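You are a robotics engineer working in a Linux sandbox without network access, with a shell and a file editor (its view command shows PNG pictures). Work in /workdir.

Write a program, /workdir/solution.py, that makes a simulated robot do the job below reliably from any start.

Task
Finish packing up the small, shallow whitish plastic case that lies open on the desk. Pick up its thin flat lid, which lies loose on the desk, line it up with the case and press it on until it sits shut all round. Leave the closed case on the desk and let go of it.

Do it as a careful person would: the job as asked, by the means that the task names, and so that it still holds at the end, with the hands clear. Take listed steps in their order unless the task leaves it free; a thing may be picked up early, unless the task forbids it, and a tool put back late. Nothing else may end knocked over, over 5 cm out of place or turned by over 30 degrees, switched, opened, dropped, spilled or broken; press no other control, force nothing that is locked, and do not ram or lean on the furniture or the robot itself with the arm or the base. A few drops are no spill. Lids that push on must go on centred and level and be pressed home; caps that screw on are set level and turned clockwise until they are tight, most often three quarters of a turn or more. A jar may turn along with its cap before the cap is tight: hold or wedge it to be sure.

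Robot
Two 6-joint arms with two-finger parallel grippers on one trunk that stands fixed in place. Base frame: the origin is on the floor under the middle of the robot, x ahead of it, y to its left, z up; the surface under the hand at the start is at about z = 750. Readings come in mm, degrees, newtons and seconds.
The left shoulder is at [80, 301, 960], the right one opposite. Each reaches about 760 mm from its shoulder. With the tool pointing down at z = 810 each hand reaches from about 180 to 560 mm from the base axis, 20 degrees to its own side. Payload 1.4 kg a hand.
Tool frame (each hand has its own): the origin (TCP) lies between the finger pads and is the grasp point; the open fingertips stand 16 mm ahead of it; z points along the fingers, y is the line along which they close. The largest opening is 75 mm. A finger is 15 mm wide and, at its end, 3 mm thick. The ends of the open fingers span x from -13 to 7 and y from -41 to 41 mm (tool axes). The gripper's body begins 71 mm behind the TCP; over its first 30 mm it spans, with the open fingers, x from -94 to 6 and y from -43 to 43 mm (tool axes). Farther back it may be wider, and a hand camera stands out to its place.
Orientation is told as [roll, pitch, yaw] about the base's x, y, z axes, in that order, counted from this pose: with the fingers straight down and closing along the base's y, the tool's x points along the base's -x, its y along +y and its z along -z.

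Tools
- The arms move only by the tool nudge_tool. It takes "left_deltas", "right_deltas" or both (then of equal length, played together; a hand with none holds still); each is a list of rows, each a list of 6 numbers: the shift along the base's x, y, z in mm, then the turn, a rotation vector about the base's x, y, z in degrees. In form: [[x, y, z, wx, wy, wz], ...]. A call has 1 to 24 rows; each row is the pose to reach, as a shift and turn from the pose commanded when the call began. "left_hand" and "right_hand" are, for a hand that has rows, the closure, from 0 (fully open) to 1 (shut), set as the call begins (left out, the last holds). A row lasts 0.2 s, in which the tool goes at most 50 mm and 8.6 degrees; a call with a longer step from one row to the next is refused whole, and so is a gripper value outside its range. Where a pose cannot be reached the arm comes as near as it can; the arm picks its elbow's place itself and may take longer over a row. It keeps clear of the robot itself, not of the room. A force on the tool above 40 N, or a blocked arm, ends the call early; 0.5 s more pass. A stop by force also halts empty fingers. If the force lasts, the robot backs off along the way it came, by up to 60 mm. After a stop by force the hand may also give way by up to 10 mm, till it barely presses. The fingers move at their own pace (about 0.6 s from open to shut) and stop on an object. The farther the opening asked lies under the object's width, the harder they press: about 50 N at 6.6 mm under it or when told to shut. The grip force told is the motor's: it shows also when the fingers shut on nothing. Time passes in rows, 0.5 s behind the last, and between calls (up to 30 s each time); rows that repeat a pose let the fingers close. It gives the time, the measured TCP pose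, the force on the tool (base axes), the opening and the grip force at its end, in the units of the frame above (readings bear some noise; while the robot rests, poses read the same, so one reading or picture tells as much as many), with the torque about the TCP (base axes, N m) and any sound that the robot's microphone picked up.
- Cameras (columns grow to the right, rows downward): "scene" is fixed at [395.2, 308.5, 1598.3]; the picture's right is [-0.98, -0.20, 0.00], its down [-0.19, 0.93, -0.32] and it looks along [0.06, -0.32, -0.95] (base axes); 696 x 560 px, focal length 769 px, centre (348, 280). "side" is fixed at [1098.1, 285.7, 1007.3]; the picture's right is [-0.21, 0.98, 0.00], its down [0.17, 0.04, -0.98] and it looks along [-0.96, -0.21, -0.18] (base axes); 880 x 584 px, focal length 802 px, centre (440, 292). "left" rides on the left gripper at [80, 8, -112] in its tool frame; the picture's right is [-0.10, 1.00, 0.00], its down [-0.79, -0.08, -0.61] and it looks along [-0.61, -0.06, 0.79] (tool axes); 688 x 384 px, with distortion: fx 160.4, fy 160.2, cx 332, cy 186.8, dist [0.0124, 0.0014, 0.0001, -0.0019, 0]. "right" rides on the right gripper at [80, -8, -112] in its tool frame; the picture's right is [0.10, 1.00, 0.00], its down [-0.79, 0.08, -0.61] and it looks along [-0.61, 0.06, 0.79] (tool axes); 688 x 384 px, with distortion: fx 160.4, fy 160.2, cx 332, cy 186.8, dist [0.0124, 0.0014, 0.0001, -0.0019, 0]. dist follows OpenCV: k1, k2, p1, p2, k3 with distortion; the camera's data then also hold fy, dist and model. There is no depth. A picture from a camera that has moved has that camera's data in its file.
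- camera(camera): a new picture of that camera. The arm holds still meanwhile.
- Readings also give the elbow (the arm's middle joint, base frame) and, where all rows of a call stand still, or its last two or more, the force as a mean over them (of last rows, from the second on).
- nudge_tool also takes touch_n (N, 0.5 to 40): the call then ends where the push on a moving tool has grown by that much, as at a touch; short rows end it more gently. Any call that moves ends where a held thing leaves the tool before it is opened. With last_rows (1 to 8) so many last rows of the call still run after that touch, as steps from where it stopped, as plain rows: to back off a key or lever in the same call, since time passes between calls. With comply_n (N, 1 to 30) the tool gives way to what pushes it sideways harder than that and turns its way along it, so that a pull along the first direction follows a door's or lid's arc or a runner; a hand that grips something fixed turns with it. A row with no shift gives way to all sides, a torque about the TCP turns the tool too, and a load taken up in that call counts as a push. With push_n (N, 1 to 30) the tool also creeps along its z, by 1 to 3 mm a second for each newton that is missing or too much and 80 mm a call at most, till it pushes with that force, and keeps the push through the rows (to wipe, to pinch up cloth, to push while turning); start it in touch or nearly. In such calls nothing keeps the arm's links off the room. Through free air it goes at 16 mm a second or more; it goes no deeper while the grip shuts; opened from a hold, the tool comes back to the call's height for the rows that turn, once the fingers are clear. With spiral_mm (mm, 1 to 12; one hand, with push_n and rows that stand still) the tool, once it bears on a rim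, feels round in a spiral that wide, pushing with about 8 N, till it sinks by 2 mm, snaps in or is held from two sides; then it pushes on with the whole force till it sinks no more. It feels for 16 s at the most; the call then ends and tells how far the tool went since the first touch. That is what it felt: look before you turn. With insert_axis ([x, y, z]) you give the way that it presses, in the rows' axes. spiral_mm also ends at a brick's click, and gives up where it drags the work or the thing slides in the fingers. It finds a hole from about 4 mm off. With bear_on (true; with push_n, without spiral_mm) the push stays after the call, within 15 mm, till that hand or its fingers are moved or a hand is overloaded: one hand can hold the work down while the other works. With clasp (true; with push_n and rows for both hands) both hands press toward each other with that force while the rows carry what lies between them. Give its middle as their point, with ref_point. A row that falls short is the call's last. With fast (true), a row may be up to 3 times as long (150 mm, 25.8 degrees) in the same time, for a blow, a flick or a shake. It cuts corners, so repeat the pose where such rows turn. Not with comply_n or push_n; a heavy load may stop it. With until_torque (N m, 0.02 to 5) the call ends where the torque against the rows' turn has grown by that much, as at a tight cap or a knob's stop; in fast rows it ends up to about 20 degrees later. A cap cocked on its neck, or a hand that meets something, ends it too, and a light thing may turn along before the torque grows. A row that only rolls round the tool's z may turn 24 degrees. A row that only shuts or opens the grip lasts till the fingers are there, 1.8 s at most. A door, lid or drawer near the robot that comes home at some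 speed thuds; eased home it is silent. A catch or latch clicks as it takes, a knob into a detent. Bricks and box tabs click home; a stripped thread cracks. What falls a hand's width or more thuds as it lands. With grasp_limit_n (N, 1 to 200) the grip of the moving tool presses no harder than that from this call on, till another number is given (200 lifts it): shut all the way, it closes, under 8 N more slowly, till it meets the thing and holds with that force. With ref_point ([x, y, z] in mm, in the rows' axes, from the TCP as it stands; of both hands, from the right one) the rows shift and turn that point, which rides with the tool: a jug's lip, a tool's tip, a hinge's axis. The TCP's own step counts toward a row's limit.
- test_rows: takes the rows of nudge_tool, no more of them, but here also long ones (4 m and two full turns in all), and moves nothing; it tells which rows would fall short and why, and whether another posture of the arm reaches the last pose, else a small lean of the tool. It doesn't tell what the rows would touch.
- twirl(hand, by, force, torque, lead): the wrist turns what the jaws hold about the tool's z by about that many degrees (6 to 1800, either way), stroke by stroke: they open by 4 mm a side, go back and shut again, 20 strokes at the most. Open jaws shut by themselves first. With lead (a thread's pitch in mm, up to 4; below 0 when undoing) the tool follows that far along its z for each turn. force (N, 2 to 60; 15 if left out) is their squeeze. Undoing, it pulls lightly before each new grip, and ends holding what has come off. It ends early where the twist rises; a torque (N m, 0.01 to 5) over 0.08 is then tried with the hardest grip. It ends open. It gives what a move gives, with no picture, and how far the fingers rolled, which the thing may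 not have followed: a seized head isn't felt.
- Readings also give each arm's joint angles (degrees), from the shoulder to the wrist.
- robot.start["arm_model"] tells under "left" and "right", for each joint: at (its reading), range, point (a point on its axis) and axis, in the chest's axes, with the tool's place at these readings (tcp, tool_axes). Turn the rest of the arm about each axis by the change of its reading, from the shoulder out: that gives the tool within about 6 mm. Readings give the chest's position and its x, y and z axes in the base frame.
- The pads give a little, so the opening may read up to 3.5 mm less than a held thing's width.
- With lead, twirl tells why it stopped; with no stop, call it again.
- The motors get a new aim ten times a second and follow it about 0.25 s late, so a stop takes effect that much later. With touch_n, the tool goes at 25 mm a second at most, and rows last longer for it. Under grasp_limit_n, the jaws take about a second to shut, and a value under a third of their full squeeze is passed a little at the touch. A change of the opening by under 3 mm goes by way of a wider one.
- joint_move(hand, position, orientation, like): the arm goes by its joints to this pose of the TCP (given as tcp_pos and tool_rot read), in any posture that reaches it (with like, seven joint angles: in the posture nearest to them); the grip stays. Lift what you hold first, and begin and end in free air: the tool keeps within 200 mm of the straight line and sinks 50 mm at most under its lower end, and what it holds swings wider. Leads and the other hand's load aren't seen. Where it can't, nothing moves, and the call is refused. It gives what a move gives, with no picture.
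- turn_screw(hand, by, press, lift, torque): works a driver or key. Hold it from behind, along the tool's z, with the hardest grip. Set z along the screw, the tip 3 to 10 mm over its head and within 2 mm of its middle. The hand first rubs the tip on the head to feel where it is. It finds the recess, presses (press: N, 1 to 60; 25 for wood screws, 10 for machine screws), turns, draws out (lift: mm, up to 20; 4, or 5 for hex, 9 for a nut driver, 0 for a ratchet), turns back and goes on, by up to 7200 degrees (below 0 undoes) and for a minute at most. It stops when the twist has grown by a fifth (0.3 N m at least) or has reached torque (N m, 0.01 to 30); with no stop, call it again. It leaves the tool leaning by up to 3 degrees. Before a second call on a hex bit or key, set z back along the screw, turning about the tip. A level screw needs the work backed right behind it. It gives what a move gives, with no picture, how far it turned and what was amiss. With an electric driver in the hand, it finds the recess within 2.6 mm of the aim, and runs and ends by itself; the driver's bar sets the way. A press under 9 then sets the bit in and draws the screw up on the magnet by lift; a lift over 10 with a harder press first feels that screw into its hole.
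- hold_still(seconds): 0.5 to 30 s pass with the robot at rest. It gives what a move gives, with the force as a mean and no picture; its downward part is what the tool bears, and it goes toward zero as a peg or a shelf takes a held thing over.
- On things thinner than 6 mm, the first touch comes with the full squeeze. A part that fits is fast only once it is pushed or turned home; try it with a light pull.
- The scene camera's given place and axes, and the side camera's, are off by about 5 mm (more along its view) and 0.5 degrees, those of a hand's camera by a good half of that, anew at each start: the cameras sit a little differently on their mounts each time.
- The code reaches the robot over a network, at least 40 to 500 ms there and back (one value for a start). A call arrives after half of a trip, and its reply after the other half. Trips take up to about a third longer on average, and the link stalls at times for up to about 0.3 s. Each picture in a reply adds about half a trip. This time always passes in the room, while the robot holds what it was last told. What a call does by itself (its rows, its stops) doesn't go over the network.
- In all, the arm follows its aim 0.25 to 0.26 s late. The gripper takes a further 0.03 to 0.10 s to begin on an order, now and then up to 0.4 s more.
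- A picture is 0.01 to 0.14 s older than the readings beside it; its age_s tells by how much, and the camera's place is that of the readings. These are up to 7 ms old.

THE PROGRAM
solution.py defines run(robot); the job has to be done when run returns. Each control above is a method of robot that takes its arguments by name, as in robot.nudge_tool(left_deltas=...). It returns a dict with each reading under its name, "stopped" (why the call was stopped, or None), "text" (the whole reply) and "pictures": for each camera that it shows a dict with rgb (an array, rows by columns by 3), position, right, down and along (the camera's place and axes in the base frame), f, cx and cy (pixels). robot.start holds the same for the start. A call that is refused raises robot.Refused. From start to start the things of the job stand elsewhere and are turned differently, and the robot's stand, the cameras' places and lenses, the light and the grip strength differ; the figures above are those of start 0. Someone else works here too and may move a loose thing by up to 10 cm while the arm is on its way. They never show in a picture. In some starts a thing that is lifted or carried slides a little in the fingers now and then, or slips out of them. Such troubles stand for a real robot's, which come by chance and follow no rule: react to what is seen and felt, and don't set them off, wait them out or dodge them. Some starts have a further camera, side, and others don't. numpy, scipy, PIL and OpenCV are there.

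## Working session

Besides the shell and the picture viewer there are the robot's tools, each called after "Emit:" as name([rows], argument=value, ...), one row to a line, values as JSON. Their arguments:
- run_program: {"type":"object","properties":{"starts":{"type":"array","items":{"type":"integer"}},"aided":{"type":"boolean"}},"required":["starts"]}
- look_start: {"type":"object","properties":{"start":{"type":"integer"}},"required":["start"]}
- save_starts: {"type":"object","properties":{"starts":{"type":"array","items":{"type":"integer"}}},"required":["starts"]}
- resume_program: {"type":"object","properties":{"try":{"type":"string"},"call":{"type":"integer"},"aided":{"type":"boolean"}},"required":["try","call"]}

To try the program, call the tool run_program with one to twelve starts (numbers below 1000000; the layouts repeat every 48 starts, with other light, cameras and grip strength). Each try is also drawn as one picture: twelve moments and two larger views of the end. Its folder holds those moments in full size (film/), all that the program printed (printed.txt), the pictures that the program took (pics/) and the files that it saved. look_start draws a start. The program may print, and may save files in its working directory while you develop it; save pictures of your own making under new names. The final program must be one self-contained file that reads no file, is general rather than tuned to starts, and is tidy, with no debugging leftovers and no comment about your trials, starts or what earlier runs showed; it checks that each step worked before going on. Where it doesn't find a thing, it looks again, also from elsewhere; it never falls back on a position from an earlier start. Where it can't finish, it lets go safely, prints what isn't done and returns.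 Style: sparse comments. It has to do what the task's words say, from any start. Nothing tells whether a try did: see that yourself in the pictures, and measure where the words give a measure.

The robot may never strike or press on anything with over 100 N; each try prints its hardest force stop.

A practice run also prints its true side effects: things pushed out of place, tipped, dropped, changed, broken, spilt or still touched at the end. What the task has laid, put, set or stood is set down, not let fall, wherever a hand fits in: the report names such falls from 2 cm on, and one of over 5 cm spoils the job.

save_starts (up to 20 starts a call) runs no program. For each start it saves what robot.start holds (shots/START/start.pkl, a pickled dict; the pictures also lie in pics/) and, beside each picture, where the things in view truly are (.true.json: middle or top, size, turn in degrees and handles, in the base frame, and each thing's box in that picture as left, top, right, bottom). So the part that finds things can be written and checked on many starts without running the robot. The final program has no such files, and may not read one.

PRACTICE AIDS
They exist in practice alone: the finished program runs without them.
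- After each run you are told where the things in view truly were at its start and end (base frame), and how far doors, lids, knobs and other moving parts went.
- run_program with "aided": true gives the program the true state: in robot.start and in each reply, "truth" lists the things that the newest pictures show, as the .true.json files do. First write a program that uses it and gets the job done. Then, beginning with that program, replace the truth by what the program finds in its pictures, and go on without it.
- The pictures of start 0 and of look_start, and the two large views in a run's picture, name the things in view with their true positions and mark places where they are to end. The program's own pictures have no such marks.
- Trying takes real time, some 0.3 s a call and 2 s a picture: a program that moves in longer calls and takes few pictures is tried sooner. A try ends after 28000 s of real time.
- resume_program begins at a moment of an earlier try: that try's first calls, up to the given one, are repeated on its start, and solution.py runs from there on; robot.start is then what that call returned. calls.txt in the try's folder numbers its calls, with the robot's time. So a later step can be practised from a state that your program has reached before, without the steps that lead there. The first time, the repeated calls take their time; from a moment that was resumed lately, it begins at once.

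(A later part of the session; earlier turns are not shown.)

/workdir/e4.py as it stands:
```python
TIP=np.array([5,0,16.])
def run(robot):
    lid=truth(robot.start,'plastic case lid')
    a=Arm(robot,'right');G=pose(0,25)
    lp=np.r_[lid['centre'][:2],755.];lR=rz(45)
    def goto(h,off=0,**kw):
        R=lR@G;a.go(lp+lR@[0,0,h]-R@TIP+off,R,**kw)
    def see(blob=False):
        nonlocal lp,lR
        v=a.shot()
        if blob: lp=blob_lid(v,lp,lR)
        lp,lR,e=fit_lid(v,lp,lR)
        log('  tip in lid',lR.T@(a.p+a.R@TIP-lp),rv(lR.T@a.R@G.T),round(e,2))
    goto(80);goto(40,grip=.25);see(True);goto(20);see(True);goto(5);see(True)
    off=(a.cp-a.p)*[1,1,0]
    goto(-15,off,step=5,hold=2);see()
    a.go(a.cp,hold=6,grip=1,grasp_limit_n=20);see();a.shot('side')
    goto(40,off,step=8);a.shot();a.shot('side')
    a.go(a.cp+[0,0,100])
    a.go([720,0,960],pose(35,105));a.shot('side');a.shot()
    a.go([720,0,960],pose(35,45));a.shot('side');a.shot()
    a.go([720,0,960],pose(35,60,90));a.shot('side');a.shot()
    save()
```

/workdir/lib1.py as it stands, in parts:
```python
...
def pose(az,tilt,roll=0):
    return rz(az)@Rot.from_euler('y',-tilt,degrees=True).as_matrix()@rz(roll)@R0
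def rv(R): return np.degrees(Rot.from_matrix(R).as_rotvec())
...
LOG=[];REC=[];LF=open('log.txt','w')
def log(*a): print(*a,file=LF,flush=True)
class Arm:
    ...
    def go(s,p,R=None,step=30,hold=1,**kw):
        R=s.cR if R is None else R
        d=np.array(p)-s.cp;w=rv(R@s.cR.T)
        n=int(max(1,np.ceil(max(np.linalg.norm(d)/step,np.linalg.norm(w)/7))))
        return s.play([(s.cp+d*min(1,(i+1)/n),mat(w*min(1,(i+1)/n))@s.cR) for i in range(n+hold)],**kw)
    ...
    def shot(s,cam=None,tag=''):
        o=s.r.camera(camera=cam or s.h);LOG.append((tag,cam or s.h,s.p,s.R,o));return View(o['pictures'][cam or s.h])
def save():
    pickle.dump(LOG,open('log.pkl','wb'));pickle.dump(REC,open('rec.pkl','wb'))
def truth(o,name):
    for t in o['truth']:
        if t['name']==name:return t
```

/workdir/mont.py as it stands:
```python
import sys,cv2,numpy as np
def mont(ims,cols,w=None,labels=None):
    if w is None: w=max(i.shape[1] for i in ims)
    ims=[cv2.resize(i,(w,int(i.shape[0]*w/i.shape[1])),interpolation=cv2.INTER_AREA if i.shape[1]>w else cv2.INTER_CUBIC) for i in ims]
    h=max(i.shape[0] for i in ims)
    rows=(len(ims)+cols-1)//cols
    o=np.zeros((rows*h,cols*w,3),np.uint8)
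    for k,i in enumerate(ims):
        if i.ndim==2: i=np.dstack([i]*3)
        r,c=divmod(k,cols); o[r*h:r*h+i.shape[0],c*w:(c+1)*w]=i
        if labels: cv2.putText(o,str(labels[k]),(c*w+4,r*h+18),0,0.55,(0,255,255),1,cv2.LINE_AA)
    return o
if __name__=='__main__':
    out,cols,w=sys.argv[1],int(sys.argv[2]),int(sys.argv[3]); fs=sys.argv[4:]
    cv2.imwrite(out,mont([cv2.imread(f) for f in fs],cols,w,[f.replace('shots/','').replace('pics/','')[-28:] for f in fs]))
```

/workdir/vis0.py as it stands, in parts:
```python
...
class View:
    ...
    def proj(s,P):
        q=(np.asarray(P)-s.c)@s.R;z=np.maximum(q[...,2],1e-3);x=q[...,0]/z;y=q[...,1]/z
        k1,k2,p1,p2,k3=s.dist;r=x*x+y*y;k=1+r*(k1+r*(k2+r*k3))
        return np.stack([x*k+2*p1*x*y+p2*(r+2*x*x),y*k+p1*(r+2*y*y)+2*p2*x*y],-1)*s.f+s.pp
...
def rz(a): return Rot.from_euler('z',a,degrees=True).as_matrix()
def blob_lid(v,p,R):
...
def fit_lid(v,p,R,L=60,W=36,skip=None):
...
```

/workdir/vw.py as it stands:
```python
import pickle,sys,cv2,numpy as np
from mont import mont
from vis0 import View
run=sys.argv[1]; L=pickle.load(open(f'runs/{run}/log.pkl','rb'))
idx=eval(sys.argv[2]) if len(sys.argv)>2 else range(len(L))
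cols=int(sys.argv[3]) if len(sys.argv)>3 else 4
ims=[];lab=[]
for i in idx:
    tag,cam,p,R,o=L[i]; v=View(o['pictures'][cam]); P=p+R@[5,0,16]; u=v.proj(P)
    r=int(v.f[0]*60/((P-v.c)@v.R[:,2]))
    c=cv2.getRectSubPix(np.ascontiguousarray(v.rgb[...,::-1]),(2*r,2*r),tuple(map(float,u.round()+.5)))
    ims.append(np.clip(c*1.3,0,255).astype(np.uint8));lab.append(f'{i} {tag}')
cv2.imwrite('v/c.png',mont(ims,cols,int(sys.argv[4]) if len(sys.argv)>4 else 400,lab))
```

Emit:
run_program(starts=[0], aided=true)

```text
start 0: the program ran to its end; ended at 28 s after 25 calls; force stops 0; side effects: card box/cap is still touched; picture: runs/007_start0/film.png
truly, at the start (base frame, mm): small plastic case middle [579.0, 220.0, 756.0], turned 57.0 degrees; plastic case lid middle [509.0, -14.0, 752.0], turned -135.0 degrees; pen middle [608.0, -184.0, 755.0], turned -65.0 degrees; stubby screwdriver middle [665.0, -113.0, 766.0], turned -25.0 degrees
truly, at the end (base frame, mm): small plastic case middle [579.0, 220.0, 756.0], turned 57.0 degrees; plastic case lid middle [718.0, 5.0, 936.0], turned -60.0 degrees; stubby screwdriver middle [665.0, -113.0, 766.0], turned -25.0 degrees; space key middle [832.0, -128.0, 775.0], slid to -0.0 (shut 0.0, open 4.0); left alt key middle [876.0, -72.0, 775.0], slid to -0.0 (shut 0.0, open 4.0); system key middle [890.0, -54.0, 775.0], slid to -0.0 (shut 0.0, open 4.0); v key middle [860.0, -123.0, 775.0], slid to -0.0 (shut 0.0, open 4.0); c key middle [872.0, -108.0, 775.0], slid to -0.0 (shut 0.0, open 4.0); b key middle [848.0, -138.0, 775.0], slid to -0.0 (shut 0.0, open 4.0); x key middle [883.0, -93.0, 775.0], slid to -0.0 (shut 0.0, open 4.0); n key middle [836.0, -153.0, 775.0], slid to -0.0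 (shut 0.0, open 4.0); right alt key middle [788.0, -185.0, 775.0], slid to -0.0 (shut 0.0, open 4.0); m key middle [825.0, -168.0, 775.0], slid to -0.0 (shut 0.0, open 4.0); function key middle [773.0, -203.0, 775.0], slid to -0.0 (shut 0.0, open 4.0); left shift key middle [914.0, -54.0, 776.0], slid to -0.0 (shut 0.0, open 4.0); f key middle [881.0, -128.0, 776.0], slid to -0.0 (shut 0.0, open 4.0)
truly, parts that move: menu key slides from 0 (shut) to 4 (open) mm: -0 at the start, -0 to -0 on the way, -0 at the end; function key slides from 0 (shut) to 4 (open) mm: -0 at the start, -0 to -0 on the way, -0 at the end; right control key slides from 0 (shut) to 4 (open) mm: -0 at the start, -0 to -0 on the way, -0 at the end; right alt key slides from 0 (shut) to 4 (open) mm: -0 at the start, -0 to -0 on the way, -0 at the end; space key slides from 0 (shut) to 4 (open) mm: -0 at the start, -0 to -0 on the way, -0 at the end; right shift key slides from 0 (shut) to 4 (open) mm: -0 at the start, -0 to -0 on the way, -0 at the end; slash key slides from 0 (shut) to 4 (open) mm: -0 at the start, -0 to -0 on the way, -0 at the end; full stop key slides from 0 (shut) to 4 (open) mm: -0 at the start, -0 to -0 on the way, -0 at the end
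```

```bash
cd /workdir; cat runs/007_start0/log.txt; python3 vw.py 007_start0 "range(4,14)" 5 380
```

```text
 t 2.5 p [505.3 -14.6 854.2] err [-2.1  1.   2.6] dq [ 0.39 -0.15 -0.39  0.82  0.67  0.42] F [-7.1 -3.  -1.2] op 75.0 0.2  
 t 3.7 p [508.5 -13.3 819.7] err [1.1 2.3 8.1] dq [ 0.22 -0.61 -0.64  0.68  0.28  0.25] F [-0.1  0.5  1.9] op 56.1 0.1  
  tip in lid [-2.22  7.32 50.27] [ 1.13 -1.48 -2.51] 0.12
 t 5.4 p [511.  -16.  791.7] err [-4.7  1.   2.1] dq [ 0.34 -0.55  0.44  0.59  0.06  0.53] F [-5.7 -2.8  1. ] op 56.1 0.1  
  tip in lid [-2.95  3.02 21.89] [ 1.06  0.69 -0.09] 0.14
 t 7.0 p [516.6 -13.  784.7] err [1.4 3.4 9.8] dq [ 0.13 -0.88 -0.48  0.57 -0.19  0.48] F [0.1 0.5 1.4] op 56.1 0.0  
  tip in lid [ 3.42  0.35 14.93] [-0.34 -0.8  -0.29] 0.18
 t 9.5 p [514.6 -15.3 768.1] err [ 0.9  4.7 13.2] dq [ 0.4  -1.28 -0.58  1.08  0.25  0.64] F [1.45 1.23 4.88] op 56.1 0.3  
  tip in lid [ 0.1   0.86 -1.29] [ 0.16 -0.49 -0.27] 0.13
 t 13.1 p [515.6 -15.1 767.8] err [ 1.9  4.9 12.9] dq [ 0.21 -1.36 -0.23  0.44 -0.33  0.33] F [-0.47  0.3   3.79] op 35.0 19.1  
  tip in lid [ 1.02  1.84 -1.15] [ 0.07 -1.05  0.06] 0.24
 t 16.0 p [509.  -19.6 796.8] err [ -5.5  -0.4 -12.2] dq [ 0.18  1.19  0.32 -0.04 -0.22  0.22] F [ 0.  -0.2 -1.5] op 35.0 19.2  
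 t 18.2 p [510.4 -20.6 896.9] err [ -4.1  -1.4 -12.1] dq [-0.02  0.69  1.15 -0.23 -0.36  0.02] F [-0.8  0.6 -1.6] op 35.0 19.2  
 t 21.5 p [718.6   2.  962.8] err [-1.4  2.   2.8] dq [ 0.19 -0.61  0.33  0.48 -0.05 -0.27] F [-8.1 -1.4  2.4] op 35.0 19.2  
 t 23.9 p [717.6  -1.8 953.2] err [-2.4 -1.8 -6.8] dq [ -1.15   4.91  -0.1  -23.5   -3.82   3.54] F [-1.9 -1.8  1. ] op 35.0 18.9  
 t 27.9 p [715.8   1.4 950.2] err [-4.2  1.4 -9.8] dq [ -6.39   8.86 -16.84  11.45 -28.32  -0.49] F [ 6.1  1.7 -2.1] op 35.0 19.1  
```

View /workdir/v/c.png

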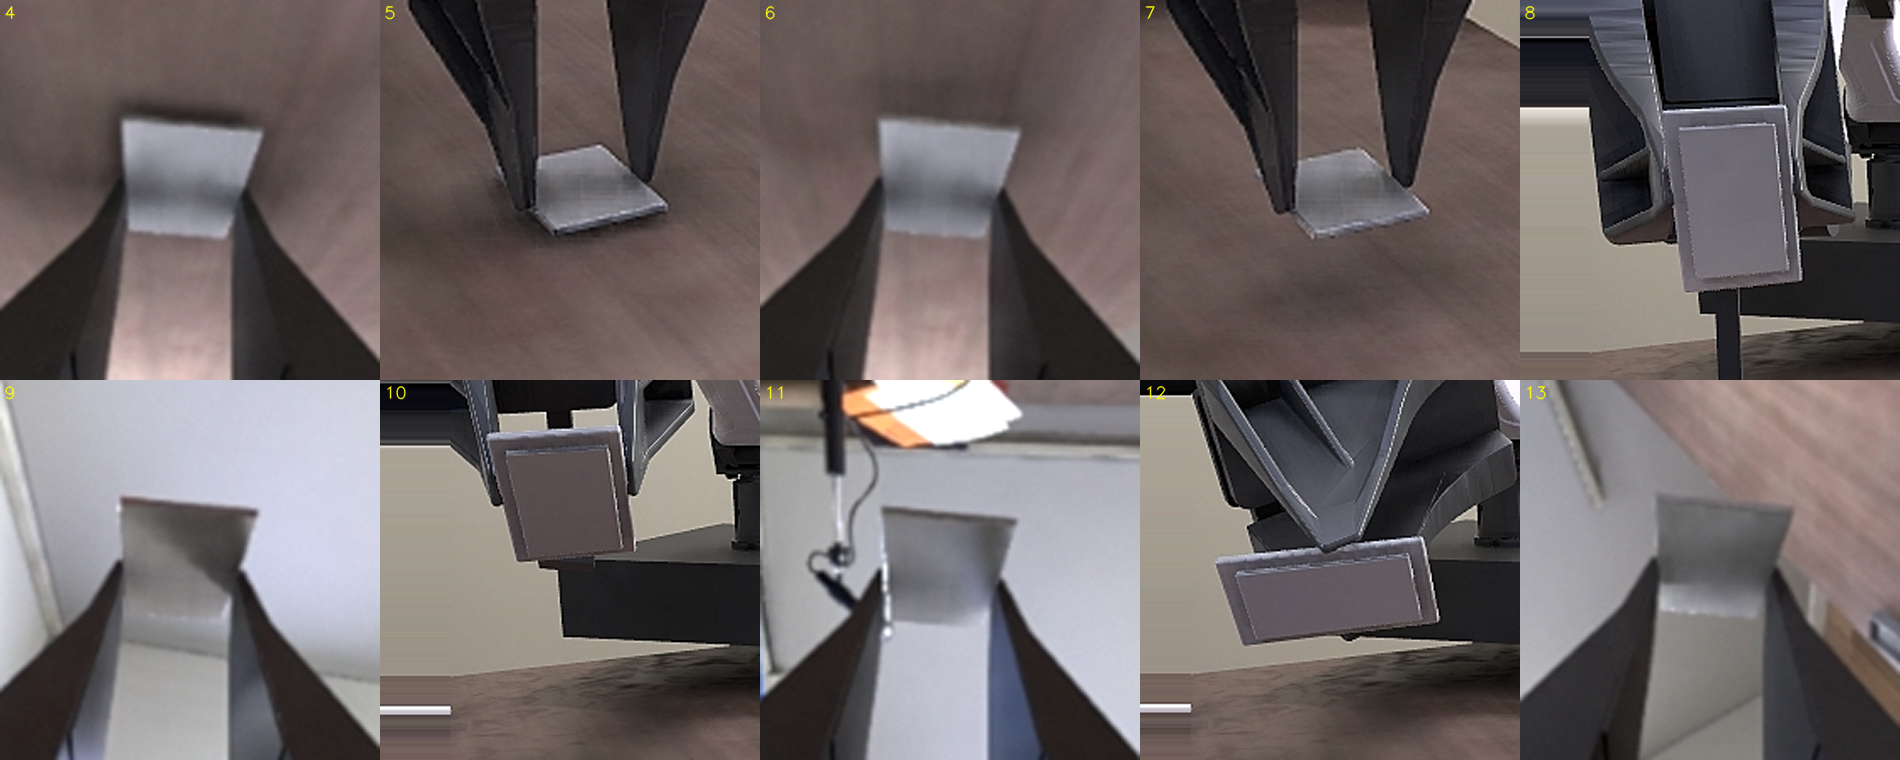

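```bash
cd /workdir
cat > e5.py <<'E'
TIP=np.array([5,0,16.])
def drag(robot):
    c=np.array(truth(robot.start,'small plastic case')['centre'])
    a=Arm(robot,'left');v=c[:2]-[60,300];az=np.degrees(np.arctan2(v[1],v[0]));u=np.r_[v/np.hypot(*v),0]
    R=pose(az,53,90)
    a.go([450,200,900],pose(az,30,45),grip=1)
    a.go(np.r_[c[:2],850]-u*40-R@TIP,R);a.shot()
    a.go(np.r_[c[:2],790]-u*3-R@TIP,R);a.shot();a.shot('side')
    a.go(np.r_[c[:2],735]-u*3-R@TIP,R,step=8,hold=2);a.shot();a.shot('side')
    for i in range(3):
        a.go(a.cp-u*50,step=6);a.shot();o=a.shot('side');log(truth(LOG[-1][-1],'small plastic case'))
    a.go(a.cp+[0,0,100]);a.shot();a.shot('scene')
def run(robot):
    case=truth(robot.start,'small plastic case')
    if case['centre'][0]>700: drag(robot);save();return
    lid=truth(robot.start,'plastic case lid')
    a=Arm(robot,'right');G=pose(0,25)
    lp=np.r_[lid['centre'][:2],755.];lR=rz(45);lp0=lp.copy()
    def goto(h,off=0,**kw):
        R=lR@G;a.go(lp+lR@[0,0,h]-R@TIP+off,R,**kw)
    def see(blob=False):
        nonlocal lp,lR
        v=a.shot()
        if blob: lp=blob_lid(v,lp,lR)
        lp,lR,e=fit_lid(v,lp,lR)
        log('  tip in lid',lR.T@(a.p+a.R@TIP-lp),rv(lR.T@a.R@G.T),round(e,2))
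    goto(80);goto(40,grip=.25);see(True);goto(20);see(True);goto(5);see(True)
    off=(a.cp-a.p)*[1,1,0]
    goto(-15,off,step=5,hold=2);see()
    a.go(a.cp,hold=6,grip=1,grasp_limit_n=20);see();a.shot('side')
    T=lR@rz(45).T; P=a.p+T@(np.r_[case['centre'][:2],765]-lp0); R=T@rz(case['yaw']-45)@T.T@a.R
    goto(60,off,step=8)
    for h in (55,35,20,8):
        a.go(P+[0,0,h],R,step=10);a.shot(tag=f'h{h}');log(a.p-P)
    off=(a.cp-a.p)*[1,1,0]
    for h in (-5,-15):
        a.go(P+off+[0,0,h],R,step=4,hold=2);a.shot(tag=f'h{h}');a.shot('side');log(a.p-P)
    for d in ([6,0],[0,6],[-6,0],[0,-6],[0,0]):
        a.go(P+off+np.r_[d,-15],R,step=2,hold=1);a.shot(tag=f'{d}');a.shot('side');log(a.p-P,truth(LOG[-1][-1],'small plastic case'))
    for h in (-30,-50,-70,-15):
        a.go(P+off+[0,0,h],R,step=4,hold=2);a.shot(tag=f'h{h}');a.shot('side');log(a.p-P)
    a.go(a.cp,hold=3,grip=.3);a.go(P+[0,0,50],step=8);a.shot();a.shot('side')
    save()
E
cat lib1.py e5.py > solution.py
```

```text
(no output)
```

Emit:
run_program(starts=[11,29], aided=true)

```text
start 11: the program ran to its end; ended at 52 s after 58 calls; force stops 0; side effects: none; picture: runs/008_start11/film.png
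truly, at the start (base frame, mm): small plastic case middle [547.0, -62.0, 756.0], turned 45.0 degrees; plastic case lid middle [474.0, -49.0, 752.0], turned -135.0 degrees; pen middle [573.0, -219.0, 755.0], turned -65.0 degrees; stubby screwdriver middle [629.0, -148.0, 766.0], turned -25.0 degrees
truly, at the end (base frame, mm): small plastic case middle [560.0, -54.0, 756.0], turned 44.0 degrees; plastic case lid middle [563.0, -50.0, 764.0], turned -136.0 degrees; stubby screwdriver middle [629.0, -148.0, 766.0], turned -25.0 degrees; pen middle [573.0, -219.0, 755.0], turned -65.0 degrees; right alt key middle [752.0, -220.0, 775.0], slid to -0.0 (shut 0.0, open 4.0); function key middle [738.0, -239.0, 775.0], slid to -0.0 (shut 0.0, open 4.0); menu key middle [723.0, -258.0, 775.0], slid to -0.0 (shut 0.0, open 4.0); right control key middle [709.0, -276.0, 775.0], slid to -0.0 (shut 0.0, open 4.0); space key middle [796.0, -164.0, 775.0], slid to -0.0 (shut 0.0, open 4.0); full stop key middle [766.0, -234.0, 775.0], slid to -0.0 (shut 0.0, open 4.0); slash key middle [754.0, -249.0, 775.0], slid to -0.0 (shut 0.0, open 4.0); comma key middle [778.0, -219.0, 775.0], slid to -0.0 (shut 0.0, open 4.0); m key middle [789.0, -204.0, 775.0], slid to -0.0 (shut 0.0, open 4.0); right shift key middle [732.0, -277.0, 776.0], slid to -0.0 (shut 0.0, open 4.0); n key middle [801.0, -189.0, 775.0], slid to -0.0 (shut 0.0, open 4.0); b key middle [813.0, -174.0, 775.0], slid to -0.0 (shut 0.0, open 4.0)
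truly, parts that move: menu key slides from 0 (shut) to 4 (open) mm: -0 at the start, -0 to -0 on the way, -0 at the end; right control key slides from 0 (shut) to 4 (open) mm: -0 at the start, -0 to -0 on the way, -0 at the end; function key slides from 0 (shut) to 4 (open) mm: -0 at the start, -0 to -0 on the way, -0 at the end; right alt key slides from 0 (shut) to 4 (open) mm: -0 at the start, -0 to -0 on the way, -0 at the end; right shift key slides from 0 (shut) to 4 (open) mm: -0 at the start, -0 to -0 on the way, -0 at the end; slash key slides from 0 (shut) to 4 (open) mm: -0 at the start, -0 to -0 on the way, -0 at the end; space key slides from 0 (shut) to 4 (open) mm: -0 at the start, -0 to -0 on the way, -0 at the end; full stop key slides from 0 (shut) to 4 (open) mm: -0 at the start, -0 to -0 on the way, -0 at the end

start 29: the program ran to its end; ended at 23 s after 21 calls; force stops 0; side effects: card box tipped; card box was pushed out of place; picture: runs/008_start29/film.png
truly, at the start (base frame, mm): small plastic case middle [735.0, 58.0, 756.0], turned -106.0 degrees; plastic case lid middle [509.0, -14.0, 752.0], turned -135.0 degrees; pen middle [608.0, -184.0, 755.0], turned -65.0 degrees; stubby screwdriver middle [665.0, -113.0, 766.0], turned -25.0 degrees; computer mouse middle [686.0, -361.0, 769.0], turned -129.0 degrees; right control key middle [744.0, -241.0, 775.0], slid to -0.0 (shut 0.0, open 4.0); menu key middle [759.0, -222.0, 775.0], slid to -0.0 (shut 0.0, open 4.0); cereal bowl middle [566.0, -509.0, 784.0], turned -135.0 degrees; kitchen scale tare button middle [218.0, -537.0, 769.0], slid to -0.0 (shut 0.0, open 2.0); kitchen scale middle [318.0, -559.0, 759.0], turned -135.0 degrees; function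 key middle [773.0, -203.0, 775.0], slid to -0.0 (shut 0.0, open 4.0); right shift key middle [768.0, -241.0, 776.0], slid to -0.0 (shut 0.0, open 4.0)
truly, at the end (base frame, mm): small plastic case middle [715.0, 63.0, 767.0], turned -106.0 degrees; plastic case lid middle [509.0, -14.0, 752.0], turned -135.0 degrees; stubby screwdriver middle [665.0, -113.0, 766.0], turned -25.0 degrees; pen middle [608.0, -184.0, 755.0], turned -65.0 degrees; left alt key middle [876.0, -72.0, 775.0], slid to -0.0 (shut 0.0, open 4.0); space key middle [832.0, -129.0, 775.0], slid to -0.0 (shut 0.0, open 4.0); system key middle [890.0, -54.0, 775.0], slid to -0.0 (shut 0.0, open 4.0); left control key middle [905.0, -35.0, 775.0], slid to -0.0 (shut 0.0, open 4.0); right alt key middle [788.0, -185.0, 775.0], slid to -0.0 (shut 0.0, open 4.0); c key middle [872.0, -108.0, 775.0], slid to -0.0 (shut 0.0, open 4.0); v key middle [860.0, -123.0, 775.0], slid to -0.0 (shut 0.0, open 4.0); x key middle [883.0, -94.0, 775.0], slid to -0.0 (shut 0.0, open 4.0); b key middle [848.0, -138.0, 775.0], slid to -0.0 (shut 0.0, open 4.0); z key middle [895.0, -79.0, 775.0], slid to -0.0 (shut 0.0, open 4.0); n key middle [836.0, -153.0, 775.0], slid to -0.0 (shut 0.0, open 4.0); function key middle [773.0, -203.0, 775.0], slid to -0.0 (shut 0.0, open 4.0)
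truly, parts that move: right control key slides from 0 (shut) to 4 (open) mm: -0 at the start, -0 to -0 on the way, -0 at the end; menu key slides from 0 (shut) to 4 (open) mm: -0 at the start, -0 to -0 on the way, -0 at the end; kitchen scale tare button slides from 0 (shut) to 2 (open) mm: -0 at the start, -0 to -0 on the way, -0 at the end; function key slides from 0 (shut) to 4 (open) mm: -0 at the start, -0 to -0 on the way, -0 at the end; right shift key slides from 0 (shut) to 4 (open) mm: -0 at the start, -0 to -0 on the way, -0 at the end; left alt key slides from 0 (shut) to 4 (open) mm: -0 at the start, -0 to -0 on the way, -0 at the end; system key slides from 0 (shut) to 4 (open) mm: -0 at the start, -0 to -0 on the way, -0 at the end; left control key slides from 0 (shut) to 4 (open) mm: -0 at the start, -0 to -0 on the way, -0 at the end
```

```bash
cd /workdir; cat runs/008_start11/log.txt runs/008_start29/log.txt | cut -c1-210; python3 vw.py 008_start11 "range(6,34)" 7 270
```

```text
 t 2.9 p [468.9 -54.8 852.1] err [-3.5 -4.2  0.5] dq [-0.16 -0.87  1.24 -0.03  0.31  0.46] F [-7.3 -5.4 -0.2] op 74.9 0.1  
 t 4.1 p [475.6 -52.4 817. ] err [ 3.2 -1.8  5.4] dq [-0.29 -0.58 -0.18  0.18  0.28  0.08] F [ 0.3 -0.3  1.6] op 56.1 0.0  
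  tip in lid [-4.61 -8.32 45.92] [ 1.22 -0.86  0.97] 0.14
 t 5.5 p [475.6 -45.6 797.1] err [ 2.1 -2.2  6.2] dq [-0.53 -1.09  0.59 -0.26 -0.64 -0.42] F [0.5 0.4 2.1] op 56.1 0.0  
  tip in lid [-0.22 -5.36 25.97] [ 0.76 -0.89 -0.06] 0.15
 t 7.0 p [475.8 -42.4 782.5] err [ 3.3 -0.5  6.5] dq [-0.35 -0.78 -0.04  0.06 -0.38 -0.35] F [ 0.3 -1.3  1.7] op 56.1 0.1  
  tip in lid [ 1.75 -3.32 11.52] [-0.83 -0.55  0.26] 0.21
 t 9.4 p [474.4 -40.  767.8] err [ 4.8  1.2 11.9] dq [-0.08 -1.17 -0.71  0.97  0.25 -0.14] F [ 0.2  -0.79  4.9 ] op 56.1 0.0  
  tip in lid [ 2.86 -0.98 -3.36] [ 0.42 -1.01 -0.05] 0.14
 t 13.1 p [473.7 -39.1 767.5] err [ 4.1  2.1 11.6] dq [-0.09 -1.17 -0.62  0.87 -0.16 -0.15] F [-2.01 -1.56  3.46] op 35.2 16.7  
  tip in lid [ 3.38 -2.7  -4.06] [-0.16 -1.26 -0.  ] 0.16
 t 16.3 p [463.4 -38.9 822.9] err [-2.4 -1.5 -8.7] dq [-0.09  0.72  0.71 -0.71 -0.33 -0.14] F [ 3.6  1.8 -1.6] op 35.2 16.3  
 t 18.9 p [544.2 -53.6 837.5] err [-2.1  0.   4.1] dq [ 0.2  -1.46  1.93 -1.1   0.38  0.17] F [-6.7 -3.8 -0.3] op 35.2 16.2  
[-2.08  0.01 59.07]
 t 20.3 p [546.8 -52.6 822.1] err [0.5 1.  8.7] dq [ 0.17 -1.34  0.73 -0.34  0.38  0.19] F [-0.4  0.8  1.9] op 35.2 16.6  
[ 0.52  1.01 43.67]
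 t 21.6 p [546.1 -53.1 806.2] err [-0.2  0.5  7.8] dq [ 0.15 -1.33  0.87 -0.27  0.33  0.14] F [-0.6  0.5  1.5] op 35.2 15.9  
[-0.18  0.51 27.77]
 t 22.9 p [546.8 -52.9 794.4] err [0.5 0.7 8. ] dq [ 0.13 -1.19  0.58 -0.11  0.33  0.12] F [-1.5  0.5  1.4] op 35.2 16.4  
[ 0.52  0.71 15.97]
 t 25.0 p [548.  -52.3 784.4] err [ 2.2  2.  11. ] dq [ 0.19 -1.18 -0.11  0.34  0.39  0.21] F [-0.28  0.17  3.36] op 35.2 16.3  
[1.72 1.31 5.97]
 t 26.9 p [550.7 -50.6 780.8] err [ 4.9  3.7 17.4] dq [ 0.2  -1.79 -0.22  0.25  0.32  0.24] F [-2.51 -0.58  5.02] op 35.2 16.2  
[4.42 3.01 2.37]
 t 28.6 p [556.6 -48.4 780.6] err [ 4.8  5.9 17.2] dq [ 0.28 -1.9   0.2  -0.48 -0.08  0.38] F [-6.6 -2.4  2.4] op 35.2 15.7  
[10.32  5.21  2.17] {'name': 'small plastic case', 'centre': [554.0, -58.0, 756.0], 'size': [56.0, 34.0, 12.0], 'yaw': 45.0, 'tilt': 0, 'foot_top_z': [750.0, 762.0]}
 t 30.7 p [555.9 -45.1 780.8] err [10.1  3.2 17.4] dq [-0.26 -1.17 -1.22  0.07 -0.35 -0.26] F [3.3 1.6 5.9] op 35.2 16.3  
[9.62 8.51 2.37] {'name': 'small plastic case', 'centre': [554.0, -58.0, 756.0], 'size': [56.0, 34.0, 12.0], 'yaw': 45.0, 'tilt': 0, 'foot_top_z': [750.0, 762.0]}
 t 32.8 p [556.1 -46.  780.6] err [16.3  8.3 17.2] dq [-0.05 -0.75 -1.49 -1.8  -0.22  0.01] F [5.5 3.  2.9] op 35.2 16.2  
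[9.82 7.61 2.17] {'name': 'small plastic case', 'centre': [554.0, -58.0, 756.0], 'size': [56.0, 34.0, 12.0], 'yaw': 45.0, 'tilt': 0, 'foot_top_z': [750.0, 762.0]}
 t 34.9 p [557.  -49.  780.6] err [11.2 11.3 17.2] dq [ 0.37 -1.54  0.07 -2.59 -0.48  0.42] F [-0.1  1.3  1.7] op 35.2 16.0  
[10.72  4.61  2.17] {'name': 'small plastic case', 'centre': [554.0, -58.0, 756.0], 'size': [56.0, 34.0, 12.0], 'yaw': 45.0, 'tilt': 0, 'foot_top_z': [750.0, 762.0]}
 t 36.6 p [555.9 -48.2 780.4] err [10.1  6.1 17. ] dq [-0.12 -1.94  0.76 -2.39 -0.76 -0.11] F [-5.2 -2.1  2.6] op 35.2 15.8  
[9.62 5.41 1.97] {'name': 'small plastic case', 'centre': [554.0, -58.0, 756.0], 'size': [56.0, 34.0, 12.0], 'yaw': 45.0, 'tilt': 0, 'foot_top_z': [750.0, 763.0]}
 t 38.7 p [558.1 -46.5 779.5] err [12.3  7.8 31.1] dq [-0.05 -2.96 -0.61 -0.22 -0.74 -0.1 ] F [-7.07 -3.96  7.77] op 35.2 16.1  
[11.82  7.11  1.07]
 t 41.0 p [571.8 -39.6 778.1] err [26.  14.7 49.7] dq [-0.07 -4.24 -1.36 -1.64 -0.84 -0.04] F [-6.91 -3.58 10.72] op 35.2 16.5  
[25.52 14.01 -0.33]
 t 43.3 p [585.3 -31.3 775.6] err [39.5 23.  67.2] dq [ 0.04 -5.41 -1.82 -3.6  -0.93  0.08] F [-5.47 -2.79 13.22] op 35.2 16.0  
[39.02 22.31 -2.83]
 t 47.4 p [564.7 -43.3 779.8] err [18.9 11.  16.4] dq [-0.05 -0.92 -0.46 -4.01 -0.69 -0.01] F [2.33 1.31 1.34] op 35.2 16.5  
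[18.42 10.31  1.37]
 t 49.3 p [551.7 -50.3 774.1] err [ 5.9  4.  10.7] dq [-0.02 -0.8  -0.54 -0.34 -0.38  0.04] F [-0.35 -0.23  1.31] op 51.8 0.0  
 t 51.9 p [543.  -55.  817.5] err [ -3.3  -1.4 -10.9] dq [-0.07  1.05  0.26 -0.07 -0.31 -0.04] F [ 0.8  0.3 -3. ] op 51.8 0.2  
 t 2.1 p [448.2 201.  901.3] err [-1.8  1.   1.3] dq [-0.07 -0.74  0.72 -0.37 -0.04 -0.54] F [ 2.8 -0.8  1.4] op 0.0 39.7  
 t 4.8 p [686.3  81.9 863.8] err [-0.7  1.4  4.2] dq [-0.19 -0.51 -0.28  1.11 -0.35 -0.3 ] F [-6.7  1.8  1.5] op 0.0 40.0  
 t 6.6 p [721.4  69.  805.3] err [-0.4  1.   5.7] dq [-0.12 -1.11  1.29 -0.67 -0.22 -0.36] F [-7.7  2.4  1.3] op 0.0 39.9  
 t 9.7 p [728.1  66.6 765.5] err [ 6.3 -1.4 20.9] dq [-0.1  -1.67  0.05 -0.37 -0.35 -0.16] F [-7.71  2.54  3.99] op 0.0 40.2  
 t 13.1 p [682.   81.6 755.3] err [ 7.2 -3.3 10.7] dq [ 0.13 -0.02 -0.45 -2.15  0.04  0.56] F [ 7.4 -1.5 -2.2] op 0.0 39.9  
{'name': 'small plastic case', 'centre': [715.0, 63.0, 767.0], 'size': [56.0, 34.0, 12.0], 'yaw': -106.0, 'tilt': 90, 'foot_top_z': [750.0, 784.0]}
 t 16.4 p [636.7  98.5 754.6] err [ 9.  -3.3 10. ] dq [ 0.11  0.22 -1.02 -1.71  0.07  0.49] F [ 7.3 -2.  -3.7] op 0.0 39.9  
{'name': 'small plastic case', 'centre': [715.0, 63.0, 767.0], 'size': [56.0, 34.0, 12.0], 'yaw': -106.0, 'tilt': 90, 'foot_top_z': [750.0, 784.0]}
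 t 19.7 p [590.2 114.9 754.1] err [ 9.6 -3.8  9.5] dq [ 0.2   0.32 -0.98 -2.07  0.16  0.49] F [ 4.9 -1.7 -1.9] op 0.0 39.9  
{'name': 'small plastic case', 'centre': [715.0, 63.0, 767.0], 'size': [56.0, 34.0, 12.0], 'yaw': -106.0, 'tilt': 90, 'foot_top_z': [750.0, 784.0]}
 t 22.0 p [583.5 118.2 839.2] err [ 2.9 -0.5 -5.4] dq [-0.01  1.28 -0.7  -0.58  0.03  0.15] F [ 3.3 -0.6 -1.5] op 0.0 39.5  
```

View /workdir/v/c.png

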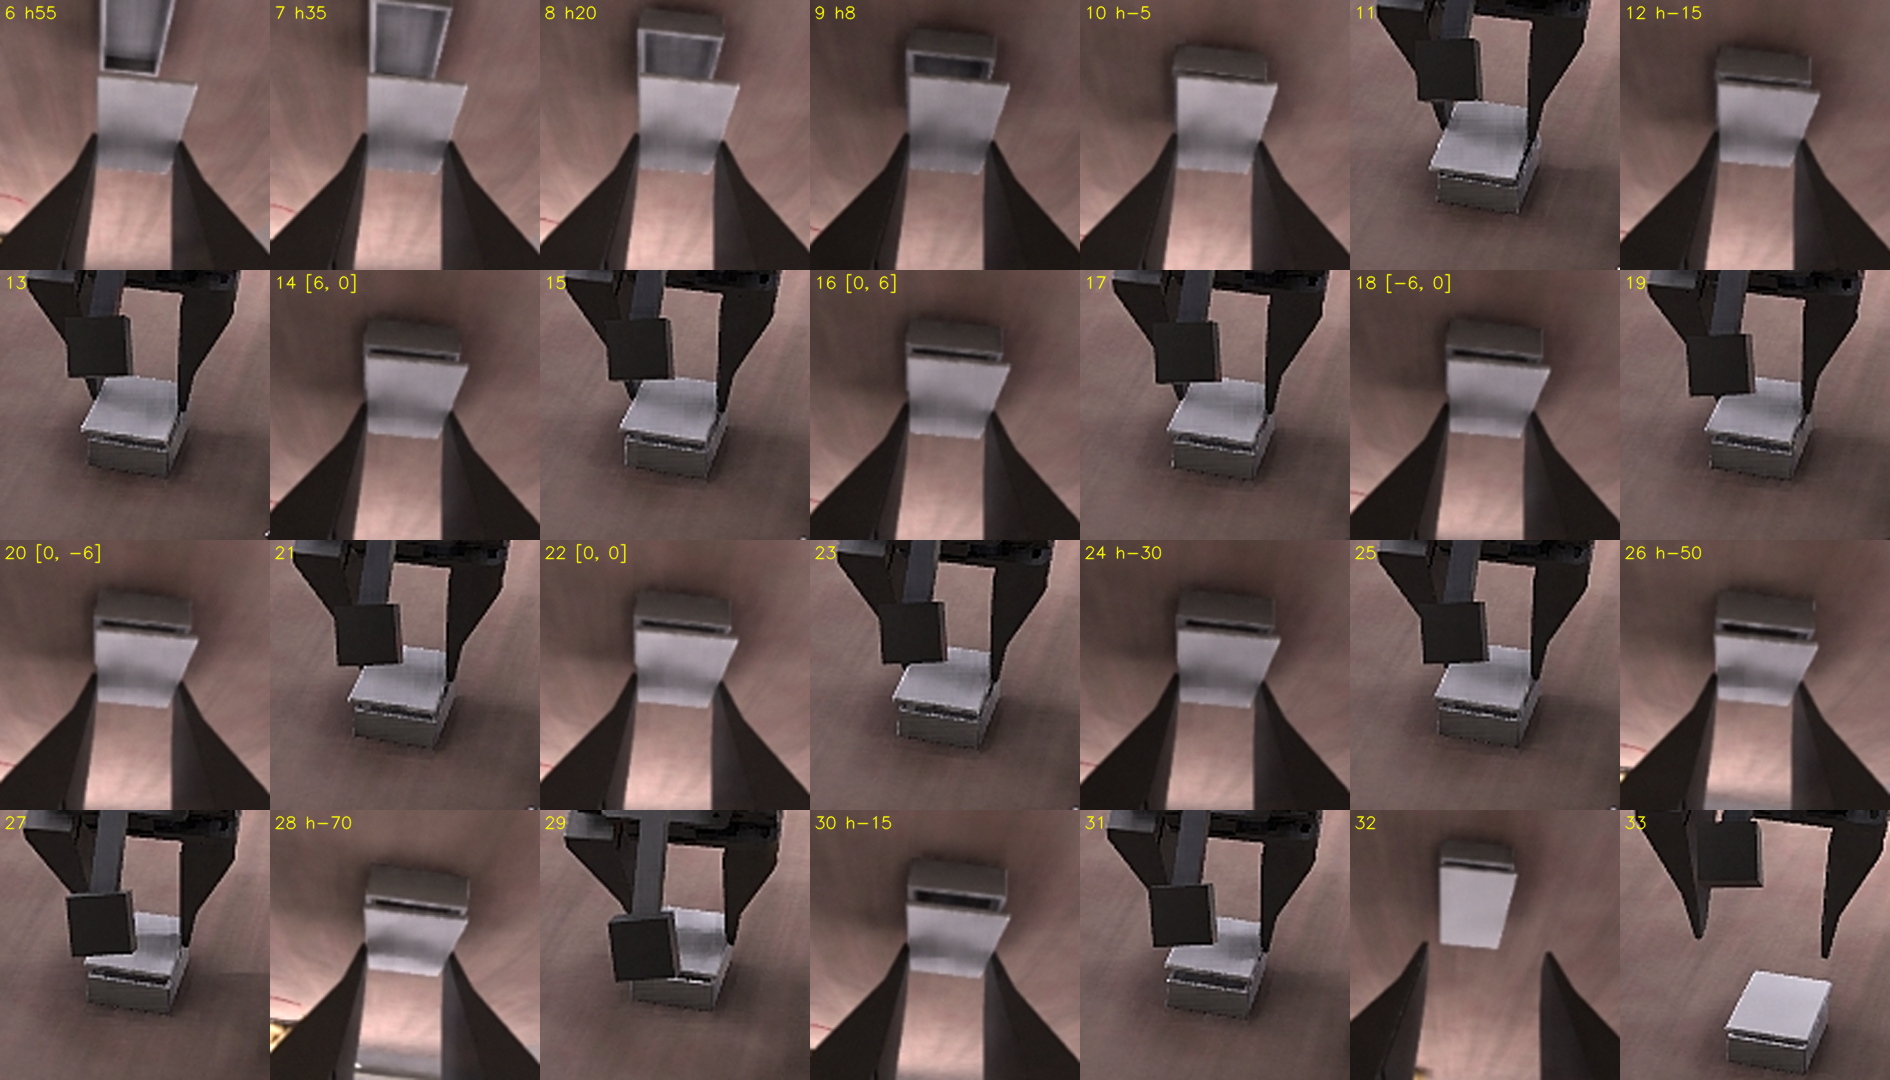

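```bash
cd /workdir
python3 - <<'E'
import pickle,cv2,numpy as np
from mont import mont
from vis0 import View
L=pickle.load(open('runs/008_start11/log.pkl','rb'))
ims=[]
for i in (6,7,8,9,10):
    v=View(L[i][4]['pictures']['right']); ims.append(np.clip(v.rgb[70:190,280:380,::-1]*1.5,0,255).astype(np.uint8))
L=pickle.load(open('runs/008_start29/log.pkl','rb'))
for i in (1,3,2,4,6):
    v=View(L[i][4]['pictures'][L[i][1]]); u=v.proj([730,58,765]).astype(int) ; r=60 if L[i][1]=='left' else 120
    ims.append(cv2.getRectSubPix(np.ascontiguousarray(v.rgb[...,::-1]),(2*r,2*r),tuple(map(float,u))))
cv2.imwrite('v/c.png',mont(ims,5,380))
E
```

```text
(no output)
```

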